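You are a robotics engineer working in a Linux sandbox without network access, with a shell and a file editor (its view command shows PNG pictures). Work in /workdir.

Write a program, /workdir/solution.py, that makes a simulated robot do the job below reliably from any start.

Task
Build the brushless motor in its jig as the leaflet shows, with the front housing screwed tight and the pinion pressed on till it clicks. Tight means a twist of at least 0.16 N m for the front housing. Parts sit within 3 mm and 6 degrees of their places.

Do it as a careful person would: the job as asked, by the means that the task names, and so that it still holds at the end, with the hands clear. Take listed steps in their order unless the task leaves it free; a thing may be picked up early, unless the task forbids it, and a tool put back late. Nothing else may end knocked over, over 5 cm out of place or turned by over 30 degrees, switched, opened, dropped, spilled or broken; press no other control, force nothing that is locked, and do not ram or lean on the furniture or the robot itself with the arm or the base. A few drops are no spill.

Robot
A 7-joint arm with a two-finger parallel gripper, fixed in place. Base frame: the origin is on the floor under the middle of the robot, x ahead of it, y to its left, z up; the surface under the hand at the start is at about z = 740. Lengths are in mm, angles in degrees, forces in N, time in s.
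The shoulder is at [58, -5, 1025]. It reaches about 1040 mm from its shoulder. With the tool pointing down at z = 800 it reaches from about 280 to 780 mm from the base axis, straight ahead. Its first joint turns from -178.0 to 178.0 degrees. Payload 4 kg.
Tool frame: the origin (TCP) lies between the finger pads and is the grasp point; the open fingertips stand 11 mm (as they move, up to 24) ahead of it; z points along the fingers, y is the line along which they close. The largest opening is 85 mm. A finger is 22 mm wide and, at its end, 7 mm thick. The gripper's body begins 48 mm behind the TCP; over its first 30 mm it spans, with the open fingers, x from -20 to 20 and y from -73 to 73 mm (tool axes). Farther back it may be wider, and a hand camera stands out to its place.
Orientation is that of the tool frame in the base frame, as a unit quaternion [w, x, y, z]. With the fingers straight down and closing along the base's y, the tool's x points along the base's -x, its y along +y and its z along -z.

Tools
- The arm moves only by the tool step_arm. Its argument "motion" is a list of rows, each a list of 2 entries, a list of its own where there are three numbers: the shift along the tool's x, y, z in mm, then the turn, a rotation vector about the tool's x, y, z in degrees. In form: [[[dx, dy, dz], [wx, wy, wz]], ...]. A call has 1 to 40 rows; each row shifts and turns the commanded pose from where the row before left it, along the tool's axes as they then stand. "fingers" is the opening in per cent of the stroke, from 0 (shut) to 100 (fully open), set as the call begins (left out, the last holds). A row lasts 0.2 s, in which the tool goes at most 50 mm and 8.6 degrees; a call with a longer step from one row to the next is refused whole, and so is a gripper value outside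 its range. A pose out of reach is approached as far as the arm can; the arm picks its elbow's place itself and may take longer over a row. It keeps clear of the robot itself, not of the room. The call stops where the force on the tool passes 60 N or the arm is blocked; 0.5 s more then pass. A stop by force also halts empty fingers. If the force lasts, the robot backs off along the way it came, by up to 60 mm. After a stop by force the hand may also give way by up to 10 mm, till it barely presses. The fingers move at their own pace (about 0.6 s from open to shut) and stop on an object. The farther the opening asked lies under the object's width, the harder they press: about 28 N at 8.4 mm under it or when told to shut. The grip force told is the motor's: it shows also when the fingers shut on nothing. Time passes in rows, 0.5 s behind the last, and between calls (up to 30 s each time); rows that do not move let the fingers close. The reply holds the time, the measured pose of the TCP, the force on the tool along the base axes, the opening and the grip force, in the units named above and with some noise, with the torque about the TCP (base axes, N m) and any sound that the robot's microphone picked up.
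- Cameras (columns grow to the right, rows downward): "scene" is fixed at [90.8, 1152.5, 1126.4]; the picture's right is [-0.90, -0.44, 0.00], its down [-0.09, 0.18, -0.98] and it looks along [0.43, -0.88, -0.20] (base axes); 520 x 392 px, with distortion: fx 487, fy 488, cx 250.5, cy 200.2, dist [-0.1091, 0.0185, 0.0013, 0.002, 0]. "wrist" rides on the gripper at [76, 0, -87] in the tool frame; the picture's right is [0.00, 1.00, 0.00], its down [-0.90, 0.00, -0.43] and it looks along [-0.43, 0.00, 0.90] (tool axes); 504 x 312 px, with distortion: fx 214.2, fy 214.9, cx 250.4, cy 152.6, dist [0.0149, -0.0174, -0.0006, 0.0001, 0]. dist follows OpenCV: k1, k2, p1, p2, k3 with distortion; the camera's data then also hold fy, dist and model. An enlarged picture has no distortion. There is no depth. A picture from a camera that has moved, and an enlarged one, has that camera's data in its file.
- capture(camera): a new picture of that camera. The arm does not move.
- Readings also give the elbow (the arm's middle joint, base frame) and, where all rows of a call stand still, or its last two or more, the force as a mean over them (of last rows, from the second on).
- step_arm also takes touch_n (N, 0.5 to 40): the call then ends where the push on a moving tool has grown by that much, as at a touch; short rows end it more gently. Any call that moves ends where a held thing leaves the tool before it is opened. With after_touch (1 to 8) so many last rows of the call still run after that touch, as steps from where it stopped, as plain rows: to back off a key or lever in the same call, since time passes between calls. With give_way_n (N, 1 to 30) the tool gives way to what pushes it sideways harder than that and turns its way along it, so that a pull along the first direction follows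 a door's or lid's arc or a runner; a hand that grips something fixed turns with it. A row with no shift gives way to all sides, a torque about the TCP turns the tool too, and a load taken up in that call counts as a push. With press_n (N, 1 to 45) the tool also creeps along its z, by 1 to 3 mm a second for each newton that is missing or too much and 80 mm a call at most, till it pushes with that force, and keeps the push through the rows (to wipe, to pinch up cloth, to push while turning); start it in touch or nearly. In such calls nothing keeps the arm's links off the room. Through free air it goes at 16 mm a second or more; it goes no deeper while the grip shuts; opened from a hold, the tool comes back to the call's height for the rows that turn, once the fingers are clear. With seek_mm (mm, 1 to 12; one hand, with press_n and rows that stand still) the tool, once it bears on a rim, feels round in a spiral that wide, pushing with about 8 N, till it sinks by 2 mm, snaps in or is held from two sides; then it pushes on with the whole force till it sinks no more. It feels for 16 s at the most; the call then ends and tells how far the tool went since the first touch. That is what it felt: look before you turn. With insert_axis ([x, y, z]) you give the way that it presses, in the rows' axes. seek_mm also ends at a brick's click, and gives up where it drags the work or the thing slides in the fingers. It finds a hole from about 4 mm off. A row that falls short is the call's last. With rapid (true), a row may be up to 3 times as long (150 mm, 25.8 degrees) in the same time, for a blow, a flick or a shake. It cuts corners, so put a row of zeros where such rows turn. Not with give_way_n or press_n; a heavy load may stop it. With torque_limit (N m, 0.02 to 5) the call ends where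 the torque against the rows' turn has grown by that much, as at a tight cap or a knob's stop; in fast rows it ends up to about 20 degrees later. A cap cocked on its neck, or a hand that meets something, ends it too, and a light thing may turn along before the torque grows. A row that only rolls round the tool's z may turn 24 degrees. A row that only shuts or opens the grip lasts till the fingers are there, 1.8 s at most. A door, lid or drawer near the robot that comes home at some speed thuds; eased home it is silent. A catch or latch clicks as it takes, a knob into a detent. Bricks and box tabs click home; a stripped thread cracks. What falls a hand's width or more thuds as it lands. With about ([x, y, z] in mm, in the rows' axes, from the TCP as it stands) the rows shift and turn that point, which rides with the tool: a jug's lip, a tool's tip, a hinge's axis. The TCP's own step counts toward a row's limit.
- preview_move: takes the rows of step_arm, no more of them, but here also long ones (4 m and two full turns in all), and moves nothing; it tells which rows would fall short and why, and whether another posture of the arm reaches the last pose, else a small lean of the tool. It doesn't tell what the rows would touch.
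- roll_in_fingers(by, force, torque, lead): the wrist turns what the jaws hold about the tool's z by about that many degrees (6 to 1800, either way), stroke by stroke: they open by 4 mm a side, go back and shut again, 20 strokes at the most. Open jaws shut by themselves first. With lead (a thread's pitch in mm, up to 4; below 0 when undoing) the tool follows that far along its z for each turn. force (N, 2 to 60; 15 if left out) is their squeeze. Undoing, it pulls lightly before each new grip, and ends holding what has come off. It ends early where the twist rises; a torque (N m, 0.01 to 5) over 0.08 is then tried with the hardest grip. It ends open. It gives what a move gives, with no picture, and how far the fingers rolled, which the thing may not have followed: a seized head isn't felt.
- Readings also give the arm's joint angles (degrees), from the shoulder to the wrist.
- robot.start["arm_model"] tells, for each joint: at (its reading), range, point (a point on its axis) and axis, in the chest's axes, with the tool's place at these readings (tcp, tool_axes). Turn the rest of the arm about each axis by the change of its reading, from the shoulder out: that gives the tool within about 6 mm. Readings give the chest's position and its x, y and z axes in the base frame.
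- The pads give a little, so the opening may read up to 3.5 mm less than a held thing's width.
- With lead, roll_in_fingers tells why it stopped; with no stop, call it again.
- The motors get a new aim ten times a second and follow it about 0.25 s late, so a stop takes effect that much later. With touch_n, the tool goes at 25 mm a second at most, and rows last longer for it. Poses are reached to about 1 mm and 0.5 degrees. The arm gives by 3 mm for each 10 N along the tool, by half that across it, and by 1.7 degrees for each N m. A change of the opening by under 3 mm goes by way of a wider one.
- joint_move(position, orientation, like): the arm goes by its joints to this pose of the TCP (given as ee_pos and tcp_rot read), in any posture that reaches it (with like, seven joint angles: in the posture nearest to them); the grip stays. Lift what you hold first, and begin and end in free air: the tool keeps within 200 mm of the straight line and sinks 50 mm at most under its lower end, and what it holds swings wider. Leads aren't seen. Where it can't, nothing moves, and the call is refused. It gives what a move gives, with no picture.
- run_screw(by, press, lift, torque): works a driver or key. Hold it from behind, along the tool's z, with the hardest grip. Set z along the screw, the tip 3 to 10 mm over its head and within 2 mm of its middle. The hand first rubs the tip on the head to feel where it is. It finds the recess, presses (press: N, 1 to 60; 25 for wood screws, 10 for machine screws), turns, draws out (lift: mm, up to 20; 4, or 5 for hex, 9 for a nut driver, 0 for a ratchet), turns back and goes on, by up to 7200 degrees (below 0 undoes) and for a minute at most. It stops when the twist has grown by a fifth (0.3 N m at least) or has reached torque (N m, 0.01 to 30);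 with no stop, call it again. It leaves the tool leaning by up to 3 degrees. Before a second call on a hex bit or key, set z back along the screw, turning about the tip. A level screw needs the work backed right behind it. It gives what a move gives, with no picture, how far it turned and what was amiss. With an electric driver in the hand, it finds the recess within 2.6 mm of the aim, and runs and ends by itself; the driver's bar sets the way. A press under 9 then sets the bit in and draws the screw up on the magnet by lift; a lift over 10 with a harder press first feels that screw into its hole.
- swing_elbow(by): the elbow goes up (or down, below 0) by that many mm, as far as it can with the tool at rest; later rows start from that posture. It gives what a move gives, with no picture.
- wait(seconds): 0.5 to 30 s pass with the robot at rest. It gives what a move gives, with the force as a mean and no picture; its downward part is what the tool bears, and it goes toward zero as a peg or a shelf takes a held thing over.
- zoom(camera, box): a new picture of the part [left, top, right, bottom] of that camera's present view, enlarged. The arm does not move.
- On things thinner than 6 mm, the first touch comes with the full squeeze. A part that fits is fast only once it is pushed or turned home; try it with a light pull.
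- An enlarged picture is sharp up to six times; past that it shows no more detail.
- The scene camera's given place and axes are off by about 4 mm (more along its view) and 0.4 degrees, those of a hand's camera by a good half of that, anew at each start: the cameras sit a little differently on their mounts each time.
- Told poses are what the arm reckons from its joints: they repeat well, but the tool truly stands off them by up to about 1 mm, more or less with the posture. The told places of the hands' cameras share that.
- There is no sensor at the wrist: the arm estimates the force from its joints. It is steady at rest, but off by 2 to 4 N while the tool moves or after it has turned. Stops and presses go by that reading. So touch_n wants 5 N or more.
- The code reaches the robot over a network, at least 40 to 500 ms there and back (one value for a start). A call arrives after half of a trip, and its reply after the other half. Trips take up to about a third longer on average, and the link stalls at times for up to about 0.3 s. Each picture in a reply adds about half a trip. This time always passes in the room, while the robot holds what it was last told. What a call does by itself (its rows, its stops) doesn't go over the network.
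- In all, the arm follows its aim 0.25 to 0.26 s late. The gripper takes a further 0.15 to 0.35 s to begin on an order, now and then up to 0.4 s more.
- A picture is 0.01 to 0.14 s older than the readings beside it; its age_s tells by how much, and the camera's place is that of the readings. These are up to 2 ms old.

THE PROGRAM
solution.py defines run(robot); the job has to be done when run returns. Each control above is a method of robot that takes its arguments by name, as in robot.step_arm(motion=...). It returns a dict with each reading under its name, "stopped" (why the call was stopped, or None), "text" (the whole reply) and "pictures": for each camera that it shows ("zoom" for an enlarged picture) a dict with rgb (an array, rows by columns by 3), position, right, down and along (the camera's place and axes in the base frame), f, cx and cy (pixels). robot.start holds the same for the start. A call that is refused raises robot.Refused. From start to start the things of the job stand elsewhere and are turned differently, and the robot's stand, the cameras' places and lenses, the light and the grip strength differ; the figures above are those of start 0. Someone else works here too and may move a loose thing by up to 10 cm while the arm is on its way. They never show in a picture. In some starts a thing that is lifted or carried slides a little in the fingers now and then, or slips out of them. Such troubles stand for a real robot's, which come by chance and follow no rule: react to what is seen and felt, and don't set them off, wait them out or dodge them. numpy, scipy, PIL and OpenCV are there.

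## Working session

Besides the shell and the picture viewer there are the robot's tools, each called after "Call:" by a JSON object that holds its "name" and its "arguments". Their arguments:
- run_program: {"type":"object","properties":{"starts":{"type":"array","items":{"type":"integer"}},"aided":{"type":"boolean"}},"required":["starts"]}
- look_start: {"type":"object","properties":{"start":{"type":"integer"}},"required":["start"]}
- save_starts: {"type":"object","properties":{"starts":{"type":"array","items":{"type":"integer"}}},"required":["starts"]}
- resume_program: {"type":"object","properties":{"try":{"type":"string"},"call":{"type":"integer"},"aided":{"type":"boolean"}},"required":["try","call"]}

Start 0 reads:
time_s: 0.0
ee_pos: [448.7, 109.1, 999.6]
tcp_rot: [0.002, 0.001, 1.0, 0.0]
contact_force: [0.0, 0.0, 0.0]
moment: [0.0, 0.0, 0.0]
grip_width: 85.2
finger_force: 0.0
joint angles: [-20.7, 23.1, -50.9, 95.9, 19.0, 70.0, 145.4]
elbow: [206.9, -64.0, 1414.0]
chest position: [0.2, -0.0, 1024.8]
chest axes: [[1.0, 0.0004, 0.0], [-0.0004, 1.0, 0.0], [0.0, 0.0, 1.0]]
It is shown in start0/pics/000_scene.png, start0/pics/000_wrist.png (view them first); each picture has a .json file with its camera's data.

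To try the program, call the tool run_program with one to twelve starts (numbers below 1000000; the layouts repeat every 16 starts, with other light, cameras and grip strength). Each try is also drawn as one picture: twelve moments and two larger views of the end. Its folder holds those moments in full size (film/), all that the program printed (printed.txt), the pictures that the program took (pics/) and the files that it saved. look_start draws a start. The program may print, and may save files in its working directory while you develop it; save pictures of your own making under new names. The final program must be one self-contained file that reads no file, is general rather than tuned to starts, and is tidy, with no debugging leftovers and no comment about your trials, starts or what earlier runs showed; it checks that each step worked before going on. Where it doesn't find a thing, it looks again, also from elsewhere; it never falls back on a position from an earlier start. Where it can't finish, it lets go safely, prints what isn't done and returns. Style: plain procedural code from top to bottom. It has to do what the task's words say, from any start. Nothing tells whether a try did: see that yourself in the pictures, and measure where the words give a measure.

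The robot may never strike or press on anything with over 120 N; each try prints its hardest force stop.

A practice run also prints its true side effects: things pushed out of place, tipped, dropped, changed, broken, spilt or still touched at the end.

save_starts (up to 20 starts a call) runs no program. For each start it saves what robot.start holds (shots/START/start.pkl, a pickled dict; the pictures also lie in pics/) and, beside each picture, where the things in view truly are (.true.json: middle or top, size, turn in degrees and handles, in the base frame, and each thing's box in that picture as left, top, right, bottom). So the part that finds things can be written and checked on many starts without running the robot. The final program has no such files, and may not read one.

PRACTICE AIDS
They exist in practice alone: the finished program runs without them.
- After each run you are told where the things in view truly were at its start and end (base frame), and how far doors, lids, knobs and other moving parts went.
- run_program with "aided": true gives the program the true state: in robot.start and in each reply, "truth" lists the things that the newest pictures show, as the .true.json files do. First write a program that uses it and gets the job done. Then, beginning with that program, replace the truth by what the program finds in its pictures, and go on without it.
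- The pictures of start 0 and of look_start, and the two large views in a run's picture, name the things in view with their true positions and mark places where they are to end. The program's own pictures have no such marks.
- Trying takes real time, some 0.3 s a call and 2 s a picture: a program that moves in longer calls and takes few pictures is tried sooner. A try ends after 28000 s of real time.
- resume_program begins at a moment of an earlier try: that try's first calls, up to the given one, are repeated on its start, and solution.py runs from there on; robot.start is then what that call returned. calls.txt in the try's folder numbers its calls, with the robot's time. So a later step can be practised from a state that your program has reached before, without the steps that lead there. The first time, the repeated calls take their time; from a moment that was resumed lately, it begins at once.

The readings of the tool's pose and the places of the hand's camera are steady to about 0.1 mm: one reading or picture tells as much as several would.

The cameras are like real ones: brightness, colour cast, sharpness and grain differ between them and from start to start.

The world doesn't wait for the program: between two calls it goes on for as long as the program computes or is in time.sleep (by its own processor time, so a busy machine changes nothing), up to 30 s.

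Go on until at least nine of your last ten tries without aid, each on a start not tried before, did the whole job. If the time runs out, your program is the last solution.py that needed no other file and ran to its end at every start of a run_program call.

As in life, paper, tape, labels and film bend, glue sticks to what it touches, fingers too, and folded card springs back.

```bash
cd /workdir; ls -laR . | head -50; cat start0/pics/*.json; nproc; python3 -V; pip list 2>/dev/null
```

```text
.:
total 16
drwxr-xr-x  4 agent agent 4096 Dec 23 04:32 .
drwxr-xr-x 22 root  root  4096 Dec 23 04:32 ..
drwxr-xr-x  2 agent agent 4096 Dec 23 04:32 pics
drwxr-xr-x  3 agent agent 4096 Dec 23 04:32 start0

./pics:
total 8
drwxr-xr-x 2 agent agent 4096 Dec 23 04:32 .
drwxr-xr-x 4 agent agent 4096 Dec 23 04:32 ..

./start0:
total 12
drwxr-xr-x 3 agent agent 4096 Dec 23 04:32 .
drwxr-xr-x 4 agent agent 4096 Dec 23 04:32 ..
drwxr-xr-x 2 agent agent 4096 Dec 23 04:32 pics

./start0/pics:
total 540
drwxr-xr-x 2 agent agent   4096 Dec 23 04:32 .
drwxr-xr-x 3 agent agent   4096 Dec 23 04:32 ..
-rw-r--r-- 1 agent agent    274 Jan  1  1970 000_scene.json
-rw-r--r-- 1 agent agent 308382 Jan  1  1970 000_scene.png
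-rw-r--r-- 1 agent agent    273 Jan  1  1970 000_wrist.json
-rw-r--r-- 1 agent agent 221656 Jan  1  1970 000_wrist.png
{"position": [90.8, 1152.5, 1126.4], "right": [-0.8975, -0.4411, 0.0], "down": [-0.0889, 0.1808, -0.9795], "along": [0.4321, -0.8791, -0.2014], "f": 487.0, "cx": 250.5, "cy": 200.2, "fy": 488.0, "dist": [-0.1091, 0.0185, 0.0013, 0.002, 0], "model": "radial", "age_s": 0.098}{"position": [373.0, 109.4, 1086.2], "right": [0.001, 1.0, -0.0007], "down": [0.9015, -0.0006, 0.4329], "along": [0.4329, -0.0011, -0.9015], "f": 214.2, "cx": 250.4, "cy": 152.6, "fy": 214.9, "dist": [0.0149, -0.0174, -0.0006, 0.0001, 0], "model": "radial", "age_s": 0.042}2
Python 3.13.15
```

View /workdir/start0/pics/000_scene.png

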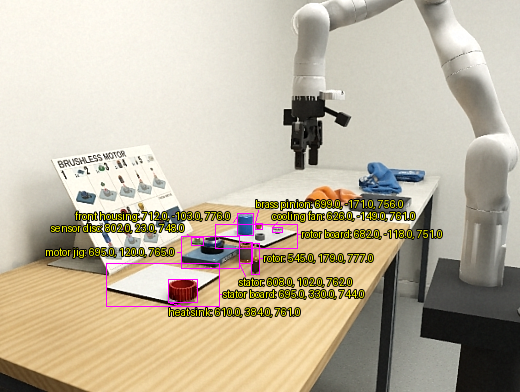

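View /workdir/start0/pics/000_wrist.png

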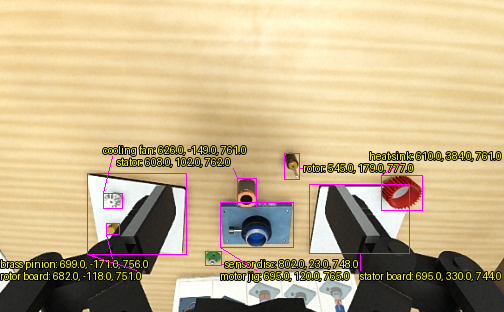

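Call:
{"name": "save_starts", "arguments": {"starts": [0,1,2,3,4,5,6,7,8,9,10,11,12,13,14,15]}}

```text
shots/0: start.pkl, pics/000_scene.true.json, pics/000_wrist.true.json
shots/1: start.pkl, pics/000_scene.true.json, pics/000_wrist.true.json
shots/2: start.pkl, pics/000_scene.true.json, pics/000_wrist.true.json
shots/3: start.pkl, pics/000_scene.true.json, pics/000_wrist.true.json
shots/4: start.pkl, pics/000_scene.true.json, pics/000_wrist.true.json
shots/5: start.pkl, pics/000_scene.true.json, pics/000_wrist.true.json
shots/6: start.pkl, pics/000_scene.true.json, pics/000_wrist.true.json
shots/7: start.pkl, pics/000_scene.true.json, pics/000_wrist.true.json
shots/8: start.pkl, pics/000_scene.true.json, pics/000_wrist.true.json
shots/9: start.pkl, pics/000_scene.true.json, pics/000_wrist.true.json
shots/10: start.pkl, pics/000_scene.true.json, pics/000_wrist.true.json
shots/11: start.pkl, pics/000_scene.true.json, pics/000_wrist.true.json
shots/12: start.pkl, pics/000_scene.true.json, pics/000_wrist.true.json
shots/13: start.pkl, pics/000_scene.true.json, pics/000_wrist.true.json
shots/14: start.pkl, pics/000_scene.true.json, pics/000_wrist.true.json
shots/15: start.pkl, pics/000_scene.true.json, pics/000_wrist.true.json
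```

```bash
cd /workdir; ls -R shots | head -30; cat shots/0/pics/*.true.json; python3 -c "
import pickle
d=pickle.load(open('shots/0/start.pkl','rb'))
for k,v in d.items():
    if k!='pictures': print(k, v)
for k,v in d['pictures'].items(): print(k,{a:(b if a!='rgb' else b.shape) for a,b in v.items()})
"; python3 -c "import cv2,scipy,numpy;print(cv2.__version__,scipy.__version__,numpy.__version__)"; python3 -c "import matplotlib"; python3 -c "import torch"; python3 -c "import sklearn"
```

```text
shots:
0
1
10
11
12
13
14
15
2
3
4
5
6
7
8
9

shots/0:
pics
start.pkl

shots/0/pics:
000_scene.json
000_scene.png
000_scene.true.json
000_wrist.json
000_wrist.png
000_wrist.true.json

{"time_s": 0.0, "things": [{"name": "sensor disc", "centre": [802.0, 23.0, 748.0], "size": [35.0, 35.0, 16.0], "yaw": 167.0, "tilt": 0, "foot_top_z": [740.0, 756.0], "box": [191, 237, 203, 245]}, {"name": "stator", "centre": [608.0, 102.0, 762.0], "size": [35.0, 35.0, 44.0], "yaw": 4.0, "tilt": 0, "foot_top_z": [740.0, 784.0], "box": [239, 242, 252, 263]}, {"name": "rotor", "centre": [545.0, 179.0, 777.0], "size": [20.0, 20.0, 74.0], "yaw": 105.0, "tilt": 0, "foot_top_z": [740.0, 814.0], "box": [251, 243, 259, 274]}, {"name": "cooling fan", "centre": [626.0, -149.0, 761.0], "size": [30.0, 29.0, 9.0], "yaw": -100.0, "tilt": 0, "foot_top_z": [757.0, 766.0], "box": [272, 227, 282, 232]}, {"name": "heat sink", "centre": [610.0, 384.0, 761.0], "size": [58.0, 58.0, 26.0], "yaw": 49.0, "tilt": 0, "foot_top_z": [748.0, 774.0], "box": [168, 279, 197, 302]}, {"name": "front housing", "centre": [712.0, -103.0, 776.0], "size": [45.0, 45.0, 56.0], "yaw": -96.0, "tilt": 0, "foot_top_z": [748.0, 804.0], "box": [237, 213, 253, 235]}, {"name": "brass pinion", "centre": [699.0, -171.0, 756.0], "size": [20.0, 20.0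, 16.0], "yaw": -74.0, "tilt": 0, "foot_top_z": [748.0, 764.0], "box": [255, 223, 262, 229]}, {"name": "motor jig", "centre": [695.0, 120.0, 765.0], "size": [140.0, 100.0, 51.0], "yaw": -90.0, "tilt": 0, "foot_top_z": [740.0, 791.0], "box": [181, 236, 239, 268]}, {"name": "rotor board", "centre": [682.0, -118.0, 751.0], "size": [180.0, 180.0, 23.0], "yaw": -100.0, "tilt": 0, "foot_top_z": [740.0, 763.0], "box": [215, 224, 297, 248]}, {"name": "stator board", "centre": [695.0, 330.0, 744.0], "size": [180.0, 180.0, 8.0], "yaw": -90.0, "tilt": 0, "foot_top_z": [740.0, 748.0], "box": [106, 263, 219, 306]}]}{"time_s": 0.0, "things": [{"name": "sensor disc", "centre": [802.0, 23.0, 748.0], "size": [35.0, 35.0, 16.0], "yaw": 167.0, "tilt": 0, "foot_top_z": [740.0, 756.0], "box": [205, 251, 221, 265]}, {"name": "stator", "centre": [608.0, 102.0, 762.0], "size": [35.0, 35.0, 44.0], "yaw": 4.0, "tilt": 0, "foot_top_z": [740.0, 784.0], "box": [237, 178, 256, 207]}, {"name": "rotor", "centre": [545.0, 179.0, 777.0], "size": [20.0, 20.0, 74.0], "yaw": 105.0, "tilt": 0, "foot_top_z": [740.0, 814.0], "box": [284, 153, 299, 179]}, {"name": "cooling fan", "centre": [626.0, -149.0, 761.0], "size": [30.0, 29.0, 9.0], "yaw": -100.0, "tilt": 0, "foot_top_z": [757.0, 766.0], "box": [103, 193, 122, 208]}, {"name": "heat sink", "centre": [610.0, 384.0, 761.0], "size": [58.0, 58.0, 26.0], "yaw": 49.0, "tilt": 0, "foot_top_z": [748.0, 774.0], "box": [381, 175, 422, 210]}, {"name": "front housing", "centre": [712.0, -103.0, 776.0], "size": [45.0, 45.0, 56.0], "yaw": -96.0, "tilt": 0, "foot_top_z": [748.0, 804.0]}, {"name": "brass pinion", "centre": [699.0, -171.0, 756.0], "size": [20.0, 20.0, 16.0], "yaw": -74.0, "tilt": 0, "foot_top_z": [748.0, 764.0], "box": [106, 223, 119, 234]}, {"name": "motor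 jig", "centre": [695.0, 120.0, 765.0], "size": [140.0, 100.0, 51.0], "yaw": -90.0, "tilt": 0, "foot_top_z": [740.0, 791.0], "box": [220, 202, 293, 247]}, {"name": "rotor board", "centre": [682.0, -118.0, 751.0], "size": [180.0, 180.0, 23.0], "yaw": -100.0, "tilt": 0, "foot_top_z": [740.0, 763.0], "box": [87, 173, 186, 254]}, {"name": "stator board", "centre": [695.0, 330.0, 744.0], "size": [180.0, 180.0, 8.0], "yaw": -90.0, "tilt": 0, "foot_top_z": [740.0, 748.0], "box": [309, 184, 409, 253]}]}stopped None
text time_s: 0.0
ee_pos: [448.7, 109.1, 999.6]
tcp_rot: [0.002, 0.001, 1.0, 0.0]
contact_force: [0.0, 0.0, 0.0]
moment: [0.0, 0.0, 0.0]
grip_width: 85.2
finger_force: 0.0
joint angles: [-20.7, 23.1, -50.9, 95.9, 19.0, 70.0, 145.4]
elbow: [206.9, -64.0, 1414.0]
chest position: [0.2, -0.0, 1024.8]
chest axes: [[1.0, 0.0004, 0.0], [-0.0004, 1.0, 0.0], [0.0, 0.0, 1.0]]
time_s 0.0
ee_pos [448.7, 109.1, 999.6]
tcp_rot [0.002, 0.001, 1.0, 0.0]
contact_force [0.0, 0.0, 0.0]
moment [0.0, 0.0, 0.0]
grip_width 85.2
finger_force 0.0
joint angles [-20.7, 23.1, -50.9, 95.9, 19.0, 70.0, 145.4]
elbow [206.9, -64.0, 1414.0]
chest position [0.2, -0.0, 1024.8]
chest axes [[1.0, 0.0004, 0.0], [-0.0004, 1.0, 0.0], [0.0, 0.0, 1.0]]
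arm_model {'at': [-20.74, 23.06, -50.94, 95.88, 18.97, 70.0, 145.39], 'range': [[-175.0, 175.0], [-126.0, 126.0], [-175.0, 175.0], [2.0, 145.0], [-175.0, 175.0], [-117.0, 117.0], [-175.0, 175.0]], 'point': [[60.0, 0.0, -128.4], [58.1, -5.0, 0.0], [132.9, -40.2, 193.6], [207.1, -64.0, 389.1], [365.9, 52.3, 320.2], [447.9, 108.9, 284.3], [448.3, 109.0, 116.8]], 'axis': [[0.0, 0.0, 1.0], [0.3542, 0.9352, 0.0], [-0.3662, 0.1387, -0.9201], [-0.445, 0.8423, 0.3041], [-0.7754, -0.5323, 0.3397], [-0.5665, 0.8241, -0.0018], [-0.003, 0.0001, 1.0]], 'slides': [False, False, False, False, False, False, False], 'tcp': [448.8, 109.0, -25.2], 'tool_axes': [[-1.0, 0.0018, -0.003], [0.0018, 1.0, -0.0001], [0.003, -0.0001, -1.0]]}
scene {'position': array([  90.8, 1152.5, 1126.4]), 'right': array([-0.8975, -0.4411,  0.    ]), 'down': array([-0.0889,  0.1808, -0.9795]), 'along': array([ 0.4321, -0.8791, -0.2014]), 'f': 487.0, 'cx': 250.5, 'cy': 200.2, 'fy': 488.0, 'dist': array([-0.1091,  0.0185,  0.0013,  0.002 ,  0.    ]), 'model': 'radial', 'age_s': 0.098, 'rgb': (392, 520, 3)}
wrist {'position': array([ 373. ,  109.4, 1086.2]), 'right': array([ 1.e-03,  1.e+00, -7.e-04]), 'down': array([ 9.015e-01, -6.000e-04,  4.329e-01]), 'along': array([ 0.4329, -0.0011, -0.9015]), 'f': 214.2, 'cx': 250.4, 'cy': 152.6, 'fy': 214.9, 'dist': array([ 0.0149, -0.0174, -0.0006,  0.0001,  0.    ]), 'model': 'radial', 'age_s': 0.042, 'rgb': (312, 504, 3)}
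4.12.0 1.16.1 2.3.5Traceback (most recent call last):
  File "<string>", line 1, in <module>
    import matplotlib
ModuleNotFoundError: No module named 'matplotlib'
Traceback (most recent call last):
  File "<string>", line 1, in <module>
    import torch
ModuleNotFoundError: No module named 'torch'
Traceback (most recent call last):
  File "<string>", line 1, in <module>
    import sklearn
ModuleNotFoundError: No module named 'sklearn'
```

```bash
cd /workdir; python3 -c "
import json,pickle
for s in range(16):
    d=pickle.load(open(f'shots/{s}/start.pkl','rb'))
    print('==',s,d['ee_pos'],d['tcp_rot'],d['joint angles'],d['chest position'],d['pictures']['scene']['position'])
    T={}
    for c in ('scene','wrist'):
        for t in json.load(open(f'shots/{s}/pics/000_{c}.true.json'))['things']: T[t['name']]=t
    for n,t in sorted(T.items()): print('   ',n,t['centre'],t['size'],t['yaw'],t['tilt'],t['foot_top_z'], {k:v for k,v in t.items() if k not in ('name','centre','size','yaw','tilt','foot_top_z','box')} or '')
"
python3 -c "
import pickle,numpy as np,cv2
for c in ('scene','wrist'):
  for h in (0,1):
    ims=[pickle.load(open(f'/workdir/shots/{s}/start.pkl','rb'))['pictures'][c]['rgb'] for s in range(h*8,h*8+8)]
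    rows=[np.hstack(ims[i:i+3]+[np.zeros_like(ims[0])]*(3-len(ims[i:i+3]))) for i in (0,3,6)]
    cv2.imwrite(f'/workdir/pics/m_{c}{h}.png',np.vstack(rows)[:,:,::-1])
"
```

```text
== 0 [448.7, 109.1, 999.6] [0.002, 0.001, 1.0, 0.0] [-20.7, 23.1, -50.9, 95.9, 19.0, 70.0, 145.4] [0.2, -0.0, 1024.8] [  90.8 1152.5 1126.4]
    brass pinion [699.0, -171.0, 756.0] [20.0, 20.0, 16.0] -74.0 0 [748.0, 764.0] 
    cooling fan [626.0, -149.0, 761.0] [30.0, 29.0, 9.0] -100.0 0 [757.0, 766.0] 
    front housing [712.0, -103.0, 776.0] [45.0, 45.0, 56.0] -96.0 0 [748.0, 804.0] 
    heat sink [610.0, 384.0, 761.0] [58.0, 58.0, 26.0] 49.0 0 [748.0, 774.0] 
    motor jig [695.0, 120.0, 765.0] [140.0, 100.0, 51.0] -90.0 0 [740.0, 791.0] 
    rotor [545.0, 179.0, 777.0] [20.0, 20.0, 74.0] 105.0 0 [740.0, 814.0] 
    rotor board [682.0, -118.0, 751.0] [180.0, 180.0, 23.0] -100.0 0 [740.0, 763.0] 
    sensor disc [802.0, 23.0, 748.0] [35.0, 35.0, 16.0] 167.0 0 [740.0, 756.0] 
    stator [608.0, 102.0, 762.0] [35.0, 35.0, 44.0] 4.0 0 [740.0, 784.0] 
    stator board [695.0, 330.0, 744.0] [180.0, 180.0, 8.0] -90.0 0 [740.0, 748.0] 
== 1 [543.1, -20.9, 1001.5] [0.001, 0.0, 1.0, -0.001] [24.2, 29.5, 43.5, 82.6, -20.4, 75.9, -159.5] [0.1, 0.0, 1024.9] [  63.3 -393.4 1202. ]
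    brass pinion [608.0, -63.0, 756.0] [20.0, 20.0, 16.0] -90.0 0 [748.0, 764.0] 
    cooling fan [523.0, -55.0, 761.0] [30.0, 29.0, 9.0] -90.0 0 [757.0, 766.0] 
    front housing [606.0, 6.0, 776.0] [45.0, 45.0, 56.0] -4.0 0 [748.0, 804.0] 
    heat sink [665.0, 396.0, 761.0] [58.0, 58.0, 26.0] 78.0 0 [748.0, 774.0] 
    motor jig [595.0, 170.0, 765.0] [140.0, 100.0, 51.0] -90.0 0 [740.0, 791.0] 
    motor leaflet [847.0, 153.0, 873.0] [420.0, 193.0, 265.0] -95.0 0 [740.0, 1005.0] 
    rotor [499.0, 197.0, 777.0] [20.0, 20.0, 74.0] -117.0 0 [740.0, 814.0] 
    rotor board [573.0, -15.0, 751.0] [180.0, 180.0, 23.0] -90.0 0 [740.0, 763.0] 
    sensor disc [580.0, 360.0, 756.0] [35.0, 35.0, 16.0] 16.0 0 [748.0, 764.0] 
    stator [453.0, 334.0, 762.0] [35.0, 35.0, 44.0] -130.0 0 [740.0, 784.0] 
== 2 [397.6, 231.2, 1082.8] [0.0, 0.0, 1.0, 0.0] [16.0, 15.1, -24.4, 83.7, 6.2, 82.6, 139.5] [-0.1, 0.0, 1024.9] [ 382.6 -533.8 1256. ]
    brass pinion [677.0, -58.0, 756.0] [20.0, 20.0, 16.0] 41.0 0 [748.0, 764.0] 
    cooling fan [595.0, -80.0, 761.0] [30.0, 29.0, 9.0] -90.0 0 [757.0, 766.0] 
    front housing [682.0, 40.0, 776.0] [45.0, 45.0, 56.0] 165.0 0 [748.0, 804.0] 
    heat sink [634.0, 421.0, 761.0] [58.0, 58.0, 26.0] -131.0 0 [748.0, 774.0] 
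    motor jig [645.0, 170.0, 765.0] [140.0, 100.0, 51.0] -90.0 0 [740.0, 791.0] 
    rotor [504.0, -23.0, 777.0] [20.0, 20.0, 74.0] -143.0 0 [740.0, 814.0] 
    sensor disc [748.0, 184.0, 748.0] [35.0, 35.0, 16.0] -156.0 0 [740.0, 756.0] 
    stator [707.0, 536.0, 762.0] [35.0, 35.0, 44.0] 18.0 0 [740.0, 784.0] 
    stator board [645.0, 380.0, 744.0] [180.0, 180.0, 8.0] -90.0 0 [740.0, 748.0] 
== 3 [529.0, -125.4, 985.6] [0.0, 0.0, 1.0, 0.0] [11.1, 30.4, 42.6, 84.0, -20.9, 73.7, -146.6] [0.0, -0.1, 1024.8] [  55.3 -585.1 1109.4]
    brass pinion [618.0, -187.0, 756.0] [20.0, 20.0, 16.0] 161.0 0 [748.0, 764.0] 
    cooling fan [552.0, -217.0, 761.0] [30.0, 29.0, 9.0] -79.0 0 [757.0, 766.0] 
    front housing [628.0, -126.0, 776.0] [45.0, 45.0, 56.0] -79.0 0 [748.0, 804.0] 
    heat sink [554.0, 237.0, 761.0] [58.0, 58.0, 26.0] -73.0 0 [748.0, 774.0] 
    motor jig [595.0, 70.0, 765.0] [140.0, 100.0, 51.0] -90.0 0 [740.0, 791.0] 
    motor leaflet [850.0, 72.0, 873.0] [420.0, 193.0, 265.0] -88.0 0 [740.0, 1005.0] 
    rotor [444.0, -139.0, 750.0] [20.0, 20.0, 74.0] 99.0 90 [738.0, 761.0] 
    rotor board [593.0, -168.0, 751.0] [180.0, 180.0, 23.0] -79.0 0 [740.0, 763.0] 
    sensor disc [633.0, 367.0, 756.0] [35.0, 35.0, 16.0] -112.0 0 [748.0, 764.0] 
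    stator [431.0, 241.0, 762.0] [35.0, 35.0, 44.0] 73.0 0 [740.0, 784.0] 
== 4 [354.5, 292.9, 1062.0] [0.0, 0.001, 1.0, 0.0] [41.9, 14.8, -3.7, 86.3, 1.0, 78.9, 134.3] [-0.3, 0.2, 1024.9] [ 287.1 -611.8 1083.4]
    brass pinion [632.0, -56.0, 756.0] [20.0, 20.0, 16.0] -87.0 0 [748.0, 764.0] 
    cooling fan [547.0, -53.0, 761.0] [30.0, 29.0, 9.0] -87.0 0 [757.0, 766.0] 
    front housing [637.0, 43.0, 776.0] [45.0, 45.0, 56.0] -106.0 0 [748.0, 804.0] 
    heat sink [347.0, 376.0, 753.0] [58.0, 58.0, 26.0] 59.0 0 [740.0, 766.0] 
    motor jig [595.0, 220.0, 765.0] [140.0, 100.0, 51.0] -90.0 0 [740.0, 791.0] 
    rotor [453.0, 360.0, 777.0] [20.0, 20.0, 74.0] 95.0 0 [740.0, 814.0] 
    sensor disc [700.0, 244.0, 748.0] [35.0, 35.0, 16.0] 40.0 0 [740.0, 756.0] 
    stator [686.0, 464.0, 770.0] [35.0, 35.0, 44.0] -103.0 0 [748.0, 792.0] 
    stator board [612.0, 437.0, 744.0] [180.0, 180.0, 8.0] -88.0 0 [740.0, 748.0] 
== 5 [504.9, -201.3, 995.7] [0.001, 0.0, 1.0, 0.0] [-1.5, 29.2, 37.2, 82.2, -17.8, 74.5, -140.1] [-0.0, 0.1, 1024.8] [ 133.8 -735.7 1242.4]
    brass pinion [639.0, -319.0, 756.0] [20.0, 20.0, 16.0] -151.0 0 [748.0, 764.0] 
    cooling fan [545.0, -330.0, 761.0] [30.0, 29.0, 9.0] -90.0 0 [757.0, 766.0] 
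    front housing [637.0, -255.0, 776.0] [45.0, 45.0, 56.0] -90.0 0 [748.0, 804.0] 
    heat sink [716.0, -13.0, 753.0] [58.0, 58.0, 26.0] 174.0 0 [740.0, 766.0] 
    motor jig [595.0, -80.0, 765.0] [140.0, 100.0, 51.0] -90.0 0 [740.0, 791.0] 
    motor leaflet [863.0, -84.0, 873.0] [420.0, 193.0, 265.0] -90.0 0 [740.0, 1005.0] 
    rotor [666.0, -398.0, 777.0] [20.0, 20.0, 74.0] 32.0 0 [740.0, 814.0] 
    rotor board [595.0, -290.0, 751.0] [180.0, 180.0, 23.0] -90.0 0 [740.0, 763.0] 
    sensor disc [704.0, 176.0, 756.0] [35.0, 35.0, 16.0] 4.0 0 [748.0, 764.0] 
    stator [622.0, 169.0, 770.0] [35.0, 35.0, 44.0] 49.0 0 [748.0, 792.0] 
    stator board [627.0, 129.0, 744.0] [180.0, 180.0, 8.0] -87.0 0 [740.0, 748.0] 
== 6 [444.1, -118.3, 1081.1] [0.0, -0.001, 1.0, 0.0] [-3.2, 12.5, 18.2, 86.3, -3.9, 81.9, -158.4] [-0.1, -0.0, 1024.9] [ 197.1 -897.9 1362.6]
    brass pinion [615.0, -86.0, 756.0] [20.0, 20.0, 16.0] 81.0 0 [748.0, 764.0] 
    cooling fan [533.0, -123.0, 761.0] [30.0, 29.0, 9.0] -82.0 0 [757.0, 766.0] 
    front housing [613.0, -35.0, 776.0] [45.0, 45.0, 56.0] -82.0 0 [748.0, 804.0] 
    heat sink [444.0, 447.0, 753.0] [58.0, 58.0, 26.0] 51.0 0 [740.0, 766.0] 
    motor jig [595.0, 120.0, 765.0] [140.0, 100.0, 51.0] -90.0 0 [740.0, 791.0] 
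    rotor [703.0, -20.0, 777.0] [20.0, 20.0, 74.0] 101.0 0 [740.0, 814.0] 
    rotor board [577.0, -76.0, 751.0] [180.0, 180.0, 23.0] -82.0 0 [740.0, 763.0] 
    sensor disc [695.0, 254.0, 753.0] [35.0, 35.0, 16.0] 177.0 19 [739.0, 766.0] 
    stator [512.0, 303.0, 770.0] [35.0, 35.0, 44.0] 57.0 0 [748.0, 792.0] 
== 7 [460.7, -111.1, 1018.3] [0.001, 0.003, 1.0, 0.0] [15.4, 18.6, 42.4, 93.6, -13.1, 72.7, -151.0] [-0.2, -0.1, 1024.8] [   1.5  680.2 1222.3]
    brass pinion [609.0, -196.0, 756.0] [20.0, 20.0, 16.0] -89.0 0 [748.0, 764.0] 
    cooling fan [524.0, -189.0, 761.0] [30.0, 29.0, 9.0] -89.0 0 [757.0, 766.0] 
    front housing [635.0, -86.0, 776.0] [45.0, 45.0, 56.0] -177.0 0 [748.0, 804.0] 
    heat sink [698.0, 8.0, 753.0] [58.0, 58.0, 26.0] 86.0 0 [740.0, 766.0] 
    motor jig [595.0, 70.0, 765.0] [140.0, 100.0, 51.0] -90.0 0 [740.0, 791.0] 
    rotor [493.0, -239.0, 785.0] [20.0, 20.0, 74.0] 44.0 0 [748.0, 822.0] 
    rotor board [574.0, -149.0, 751.0] [180.0, 180.0, 23.0] -89.0 0 [740.0, 763.0] 
    sensor disc [440.0, 309.0, 748.0] [35.0, 35.0, 16.0] 70.0 0 [740.0, 756.0] 
    stator [426.0, 217.0, 762.0] [35.0, 35.0, 44.0] -1.0 0 [740.0, 784.0] 
== 8 [398.6, 138.4, 1059.7] [0.001, 0.0, 1.0, 0.001] [-22.9, 15.0, -56.9, 93.9, 12.8, 78.0, 144.2] [-0.1, -0.1, 1024.9] [ 143.   800.3 1238.9]
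    brass pinion [684.0, -133.0, 756.0] [20.0, 20.0, 16.0] -71.0 0 [748.0, 764.0] 
    cooling fan [601.0, -154.0, 761.0] [30.0, 29.0, 9.0] -71.0 0 [757.0, 766.0] 
    front housing [664.0, -53.0, 776.0] [45.0, 45.0, 56.0] -71.0 0 [748.0, 804.0] 
    heat sink [464.0, 336.0, 753.0] [58.0, 58.0, 26.0] -91.0 0 [740.0, 766.0] 
    motor jig [645.0, 120.0, 765.0] [140.0, 100.0, 51.0] -90.0 0 [740.0, 791.0] 
    rotor [774.0, 191.0, 777.0] [20.0, 20.0, 74.0] 179.0 0 [740.0, 814.0] 
    sensor disc [546.0, 222.0, 748.0] [35.0, 35.0, 16.0] -117.0 0 [740.0, 756.0] 
    stator [467.0, 89.0, 762.0] [35.0, 35.0, 44.0] 70.0 0 [740.0, 784.0] 
    stator board [653.0, 322.0, 744.0] [180.0, 180.0, 8.0] -84.0 0 [740.0, 748.0] 
== 9 [338.3, 311.8, 1093.6] [0.0, 0.0, 1.0, 0.0] [46.0, 14.5, -2.8, 80.9, 0.7, 84.7, 131.3] [-0.0, -0.1, 1024.8] [  23.8 -824.  1396.5]
    brass pinion [643.0, -114.0, 756.0] [20.0, 20.0, 16.0] 33.0 0 [748.0, 764.0] 
    cooling fan [545.0, -130.0, 761.0] [30.0, 29.0, 9.0] -90.0 0 [757.0, 766.0] 
    front housing [637.0, -55.0, 776.0] [45.0, 45.0, 56.0] -90.0 0 [748.0, 804.0] 
    heat sink [652.0, 460.0, 753.0] [58.0, 58.0, 26.0] -116.0 0 [740.0, 766.0] 
    rotor [648.0, -198.0, 777.0] [20.0, 20.0, 74.0] -59.0 0 [740.0, 814.0] 
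    sensor disc [691.0, 51.0, 748.0] [35.0, 35.0, 16.0] -118.0 0 [740.0, 756.0] 
    stator [421.0, 90.0, 762.0] [35.0, 35.0, 44.0] -128.0 0 [740.0, 784.0] 
    stator board [617.0, 342.0, 744.0] [180.0, 180.0, 8.0] -99.0 0 [740.0, 748.0] 
== 10 [442.2, -171.5, 1054.2] [0.0, 0.0, 1.0, 0.0] [8.1, 18.0, 44.8, 88.0, -12.8, 79.2, -142.4] [-0.2, 0.1, 1024.9] [ 153.6 -602.5 1140.8]
    brass pinion [628.0, -130.0, 756.0] [20.0, 20.0, 16.0] -87.0 0 [748.0, 764.0] 
    cooling fan [543.0, -127.0, 761.0] [30.0, 29.0, 9.0] -87.0 0 [757.0, 766.0] 
    front housing [632.0, 50.0, 763.0] [45.0, 45.0, 56.0] 176.0 90 [740.0, 785.0] 
    heat sink [415.0, 202.0, 753.0] [58.0, 58.0, 26.0] -169.0 0 [740.0, 766.0] 
    rotor [730.0, -93.0, 777.0] [20.0, 20.0, 74.0] -1.0 0 [740.0, 814.0] 
    rotor board [591.0, -84.0, 751.0] [180.0, 180.0, 23.0] -87.0 0 [740.0, 763.0] 
    sensor disc [704.0, 349.0, 753.0] [35.0, 35.0, 16.0] -13.0 18 [738.0, 767.0] 
    stator [491.0, 471.0, 762.0] [35.0, 35.0, 44.0] 87.0 0 [740.0, 784.0] 
== 11 [494.2, -82.7, 990.7] [0.0, 0.001, 1.0, -0.001] [19.1, 24.4, 44.0, 92.2, -17.6, 70.6, -151.9] [-0.1, 0.1, 1024.8] [  22.5 -601.4 1192. ]
    brass pinion [680.0, -238.0, 756.0] [20.0, 20.0, 16.0] -90.0 0 [748.0, 764.0] 
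    cooling fan [595.0, -230.0, 761.0] [30.0, 29.0, 9.0] -90.0 0 [757.0, 766.0] 
    front housing [699.0, -133.0, 776.0] [45.0, 45.0, 56.0] -154.0 0 [748.0, 804.0] 
    heat sink [621.0, 142.0, 761.0] [58.0, 58.0, 26.0] -70.0 0 [748.0, 774.0] 
    motor jig [645.0, 20.0, 765.0] [140.0, 100.0, 51.0] -90.0 0 [740.0, 791.0] 
    rotor [541.0, -287.0, 777.0] [20.0, 20.0, 74.0] 103.0 0 [740.0, 814.0] 
    rotor board [645.0, -190.0, 751.0] [180.0, 180.0, 23.0] -90.0 0 [740.0, 763.0] 
    sensor disc [601.0, 220.0, 756.0] [35.0, 35.0, 16.0] 113.0 0 [748.0, 764.0] 
    stator [743.0, 38.0, 762.0] [35.0, 35.0, 44.0] 22.0 0 [740.0, 784.0] 
    stator board [645.0, 230.0, 744.0] [180.0, 180.0, 8.0] -90.0 0 [740.0, 748.0] 
== 12 [244.3, 389.7, 1087.8] [0.0, 0.0, 1.0, 0.0] [67.4, 16.2, 4.1, 79.6, -1.2, 84.2, 116.6] [-0.0, -0.0, 1024.8] [   4.2 -471.8 1246.6]
    brass pinion [599.0, -77.0, 756.0] [20.0, 20.0, 16.0] -99.0 0 [748.0, 764.0] 
    cooling fan [516.0, -56.0, 761.0] [30.0, 29.0, 9.0] -99.0 0 [757.0, 766.0] 
    front housing [614.0, -26.0, 776.0] [45.0, 45.0, 56.0] -24.0 0 [748.0, 804.0] 
    heat sink [706.0, 476.0, 759.0] [58.0, 58.0, 26.0] 43.0 14 [737.0, 781.0] 
    rotor [589.0, -178.0, 777.0] [20.0, 20.0, 74.0] -131.0 0 [740.0, 814.0] 
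    sensor disc [549.0, 367.0, 756.0] [35.0, 35.0, 16.0] 97.0 0 [748.0, 764.0] 
    stator [697.0, 143.0, 762.0] [35.0, 35.0, 44.0] 179.0 0 [740.0, 784.0] 
== 13 [307.0, -342.4, 1008.6] [0.001, 0.0, 1.0, 0.0] [-54.1, 17.5, 0.5, 92.5, -0.2, 69.9, -125.4] [-0.0, 0.1, 1024.8] [-453.4 -616.  1125.4]
    brass pinion [234.0, -716.0, 756.0] [20.0, 20.0, 16.0] -90.0 0 [748.0, 764.0] 
    cooling fan [203.0, -650.0, 761.0] [30.0, 29.0, 9.0] -131.0 0 [757.0, 766.0] 
    front housing [332.0, -618.0, 776.0] [45.0, 45.0, 56.0] -6.0 0 [748.0, 804.0] 
    heat sink [638.0, -403.0, 761.0] [58.0, 58.0, 26.0] -175.0 0 [748.0, 774.0] 
    motor jig [435.0, -477.0, 765.0] [140.0, 100.0, 51.0] -135.0 0 [740.0, 791.0] 
    rotor [152.0, -527.0, 777.0] [20.0, 20.0, 74.0] -100.0 0 [740.0, 814.0] 
    rotor board [267.0, -653.0, 751.0] [180.0, 180.0, 23.0] -131.0 0 [740.0, 763.0] 
    sensor disc [505.0, -562.0, 748.0] [35.0, 35.0, 16.0] -70.0 0 [740.0, 756.0] 
    stator [408.0, -256.0, 762.0] [35.0, 35.0, 44.0] 117.0 0 [740.0, 784.0] 
    stator board [585.0, -330.0, 744.0] [180.0, 180.0, 8.0] -134.0 0 [740.0, 748.0] 
== 14 [438.9, 136.8, 1017.1] [-0.001, 0.001, 1.0, 0.0] [-11.6, 19.7, -42.5, 93.7, 13.8, 72.0, 146.4] [0.0, 0.0, 1024.8] [ 343.5 -601.4 1209. ]
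    brass pinion [703.0, -157.0, 756.0] [20.0, 20.0, 16.0] -20.0 0 [748.0, 764.0] 
    cooling fan [634.0, -133.0, 761.0] [30.0, 29.0, 9.0] -88.0 0 [757.0, 766.0] 
    front housing [703.0, -25.0, 776.0] [45.0, 45.0, 56.0] -44.0 0 [748.0, 804.0] 
    heat sink [547.0, 296.0, 753.0] [58.0, 58.0, 26.0] -94.0 0 [740.0, 766.0] 
    motor jig [695.0, 120.0, 765.0] [140.0, 100.0, 51.0] -90.0 0 [740.0, 791.0] 
    rotor [595.0, -59.0, 785.0] [20.0, 20.0, 74.0] 146.0 0 [748.0, 822.0] 
    rotor board [683.0, -92.0, 751.0] [180.0, 180.0, 23.0] -88.0 0 [740.0, 763.0] 
    sensor disc [608.0, 423.0, 748.0] [35.0, 35.0, 16.0] -152.0 0 [740.0, 756.0] 
    stator [559.0, 77.0, 762.0] [35.0, 35.0, 44.0] 144.0 0 [740.0, 784.0] 
    stator board [729.0, 316.0, 744.0] [180.0, 180.0, 8.0] -83.0 0 [740.0, 748.0] 
== 15 [390.6, 242.2, 1089.0] [0.0, 0.0, 1.0, 0.0] [18.9, 14.9, -22.9, 82.5, 5.8, 83.7, 138.2] [-0.1, -0.1, 1024.8] [   2.7  586.4 1119.5]
    brass pinion [670.0, -306.0, 756.0] [20.0, 20.0, 16.0] -23.0 0 [748.0, 764.0] 
    cooling fan [589.0, -279.0, 761.0] [30.0, 29.0, 9.0] -90.0 0 [757.0, 766.0] 
    front housing [672.0, -155.0, 776.0] [45.0, 45.0, 56.0] -179.0 0 [748.0, 804.0] 
    heat sink [491.0, 215.0, 753.0] [58.0, 58.0, 26.0] -138.0 0 [740.0, 766.0] 
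    rotor [608.0, -154.0, 785.0] [20.0, 20.0, 74.0] 39.0 0 [748.0, 822.0] 
    sensor disc [708.0, 233.0, 756.0] [35.0, 35.0, 16.0] 91.0 0 [748.0, 764.0] 
    stator [545.0, 69.0, 762.0] [35.0, 35.0, 44.0] -173.0 0 [740.0, 784.0] 
    stator board [661.0, 197.0, 744.0] [180.0, 180.0, 8.0] -95.0 0 [740.0, 748.0] 
```

View /workdir/pics/m_scene0.png

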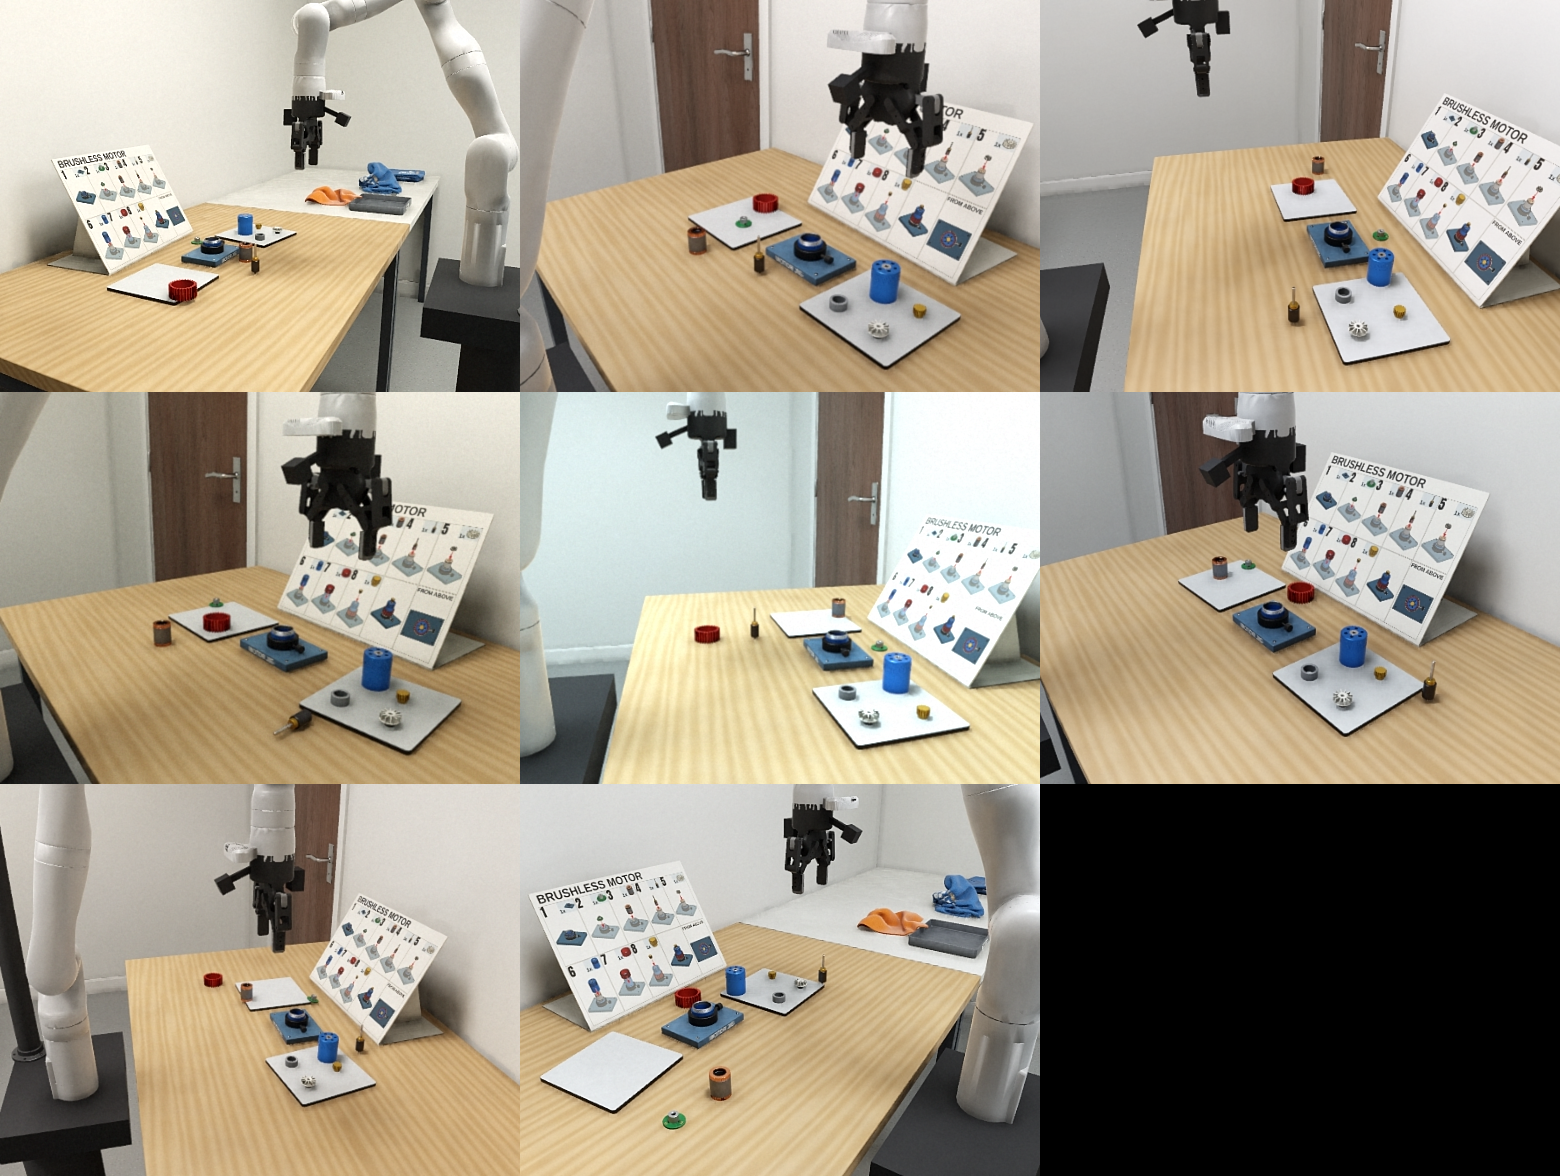

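View /workdir/pics/m_wrist0.png

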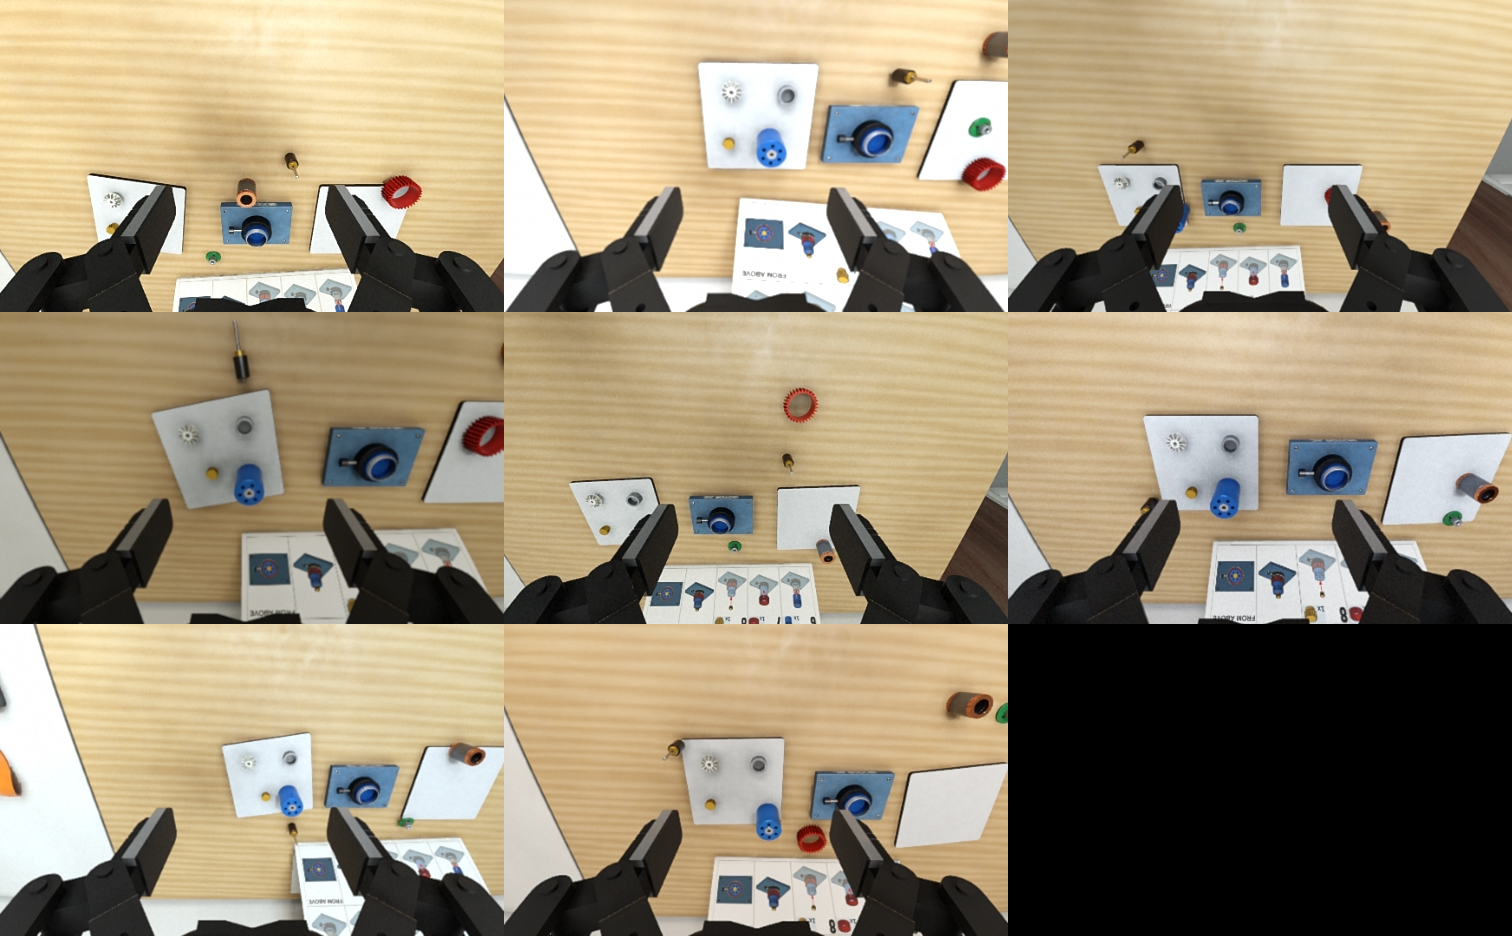

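```bash
cd /workdir; cat > solution.py <<'EOF'
import numpy as np, cv2, pickle
from scipy.spatial.transform import Rotation as Rot
def pose(r):
    q=r['tcp_rot']; return np.array(r['ee_pos'],float), Rot.from_quat([q[1],q[2],q[3],q[0]]).as_matrix()
def rows(p0,R0,p1,R1,v=45,w=8):
    rv=Rot.from_matrix(R0.T@R1).as_rotvec()
    n=int(max(1,np.ceil(np.linalg.norm(p1-p0)/v),np.ceil(np.degrees(np.linalg.norm(rv))/w)))
    out=[];R=R0
    for i in range(n):
        out.append([list(map(float,R.T@(p1-p0)/n)),list(map(float,np.degrees(rv)/n))]); R=R@Rot.from_rotvec(rv/n).as_matrix()
    return out
DOWN=np.diag([-1.,1,-1])
def run(robot):
    r=robot.start
    def go(r,p,R,**k):
        r=robot.step_arm(motion=rows(*pose(r),np.array(p,float),R),**k); print(r['text'], list(r.get('pictures',{}).keys())); return r
    R=Rot.from_euler('y',-30,degrees=True).as_matrix()@DOWN
    r=go(r,[680,153,950],R)
    r=robot.capture(camera='wrist'); print(r['text'])
    for b in ([90,0,250,100],[170,0,330,100],[250,0,410,100],[90,80,250,180],[170,80,330,180],[250,80,410,180]):
        r=robot.zoom(camera='wrist',box=b); print(r['text']); print({k:v for k,v in r['pictures']['zoom'].items() if k!='rgb'}, r['pictures']['zoom']['rgb'].shape)
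EOF
```

```text
(no output)
```

Call:
{"name": "run_program", "arguments": {"starts": [1]}}

```text
start 1: the program ran to its end; ended at 5 s after 8 calls; force stops 0; side effects: none; picture: runs/002_start1/film.png
truly, at the start (base frame, mm): sensor disc middle [580.0, 360.0, 756.0], turned 16.0 degrees; stator middle [453.0, 334.0, 762.0], turned -130.0 degrees; rotor middle [499.0, 197.0, 777.0], turned -117.0 degrees; cooling fan middle [523.0, -55.0, 761.0], turned -90.0 degrees; heat sink middle [665.0, 396.0, 761.0], turned 78.0 degrees; front housing middle [606.0, 6.0, 776.0], turned -4.0 degrees; brass pinion middle [608.0, -63.0, 756.0], turned -90.0 degrees; rotor board middle [573.0, -15.0, 751.0], turned -90.0 degrees; motor jig middle [595.0, 170.0, 765.0], turned -90.0 degrees; motor leaflet middle [847.0, 153.0, 873.0], turned -95.0 degrees
truly, at the end (base frame, mm): sensor disc middle [580.0, 360.0, 756.0], turned 16.0 degrees; stator middle [453.0, 334.0, 762.0], turned -130.0 degrees; rotor middle [499.0, 197.0, 777.0], turned -117.0 degrees; cooling fan middle [523.0, -55.0, 761.0], turned -90.0 degrees; heat sink middle [665.0, 396.0, 761.0], turned 78.0 degrees; front housing middle [606.0, 6.0, 776.0], turned -4.0 degrees; brass pinion middle [608.0, -63.0, 756.0], turned -90.0 degrees; motor leaflet middle [847.0, 153.0, 873.0], turned -95.0 degrees; motor jig middle [595.0, 170.0, 765.0], turned -90.0 degrees; rotor board middle [573.0, -15.0, 751.0], turned -90.0 degrees; stator board middle [595.0, 380.0, 744.0], turned -90.0 degrees
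time_s: 2.7
ee_pos: [680.5, 152.1, 950.6]
tcp_rot: [0.258, 0.0, 0.966, 0.0]
contact_force: [-1.2, -0.6, 1.2]
moment: [0.04, 0.08, 0.07]
grip_width: 85.3
finger_force: 0.1
joint angles: [48.4, 38.8, 50.9, 90.7, -40.3, 36.9, -165.1]
elbow: [244.0, 195.0, 1349.1]
joints allow a turn about the tool's z of: [30.0, -360.0]
chest position: [0.1, 0.0, 1024.9]
chest axes: [[1.0, 0.0, 0.0], [0.0, 1.0, 0.0], [0.0, 0.0, 1.0]] []
taken
3.12 times; it has an f, cx and cy of its own
{'position': array([571.5, 152.7, 988.5]), 'right': array([-0.001 ,  1.    ,  0.0011]), 'down': array([ 5.696e-01, -4.000e-04,  8.219e-01]), 'along': array([ 0.8219,  0.0015, -0.5696]), 'f': 668.1, 'cx': 503.6, 'cy': 475.4, 'age_s': 0.109} (313, 504, 3)
3.15 times; it has an f, cx and cy of its own
{'position': array([571.4, 152.7, 988.4]), 'right': array([-0.001,  1.   ,  0.001]), 'down': array([ 5.697e-01, -4.000e-04,  8.219e-01]), 'along': array([ 0.8219,  0.0014, -0.5697]), 'f': 674.5, 'cx': 253.1, 'cy': 476.9, 'age_s': 0.117} (313, 504, 3)
3.12 times; it has an f, cx and cy of its own
{'position': array([571.5, 152.7, 988.4]), 'right': array([-0.001,  1.   ,  0.001]), 'down': array([ 5.697e-01, -3.000e-04,  8.219e-01]), 'along': array([ 0.8219,  0.0014, -0.5697]), 'f': 668.7, 'cx': 2.8, 'cy': 475.6, 'age_s': 0.139} (313, 504, 3)
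3.14 times; it has an f, cx and cy of its own
{'position': array([571.5, 152.7, 988.4]), 'right': array([-9.e-04,  1.e+00,  1.e-03]), 'down': array([ 5.697e-01, -3.000e-04,  8.219e-01]), 'along': array([ 0.8219,  0.0013, -0.5697]), 'f': 672.7, 'cx': 504.0, 'cy': 226.7, 'age_s': 0.118} (313, 504, 3)
3.14 times; it has an f, cx and cy of its own
{'position': array([571.5, 152.7, 988.4]), 'right': array([-0.001,  1.   ,  0.001]), 'down': array([ 5.697e-01, -3.000e-04,  8.219e-01]), 'along': array([ 0.8219,  0.0014, -0.5697]), 'f': 672.7, 'cx': 253.1, 'cy': 226.7, 'age_s': 0.133} (313, 504, 3)
3.14 times; it has an f, cx and cy of its own
{'position': array([571.5, 152.7, 988.4]), 'right': array([-0.001,  1.   ,  0.001]), 'down': array([ 5.696e-01, -3.000e-04,  8.219e-01]), 'along': array([ 0.8219,  0.0014, -0.5697]), 'f': 672.7, 'cx': 2.7, 'cy': 226.7, 'age_s': 0.125} (313, 504, 3)
```

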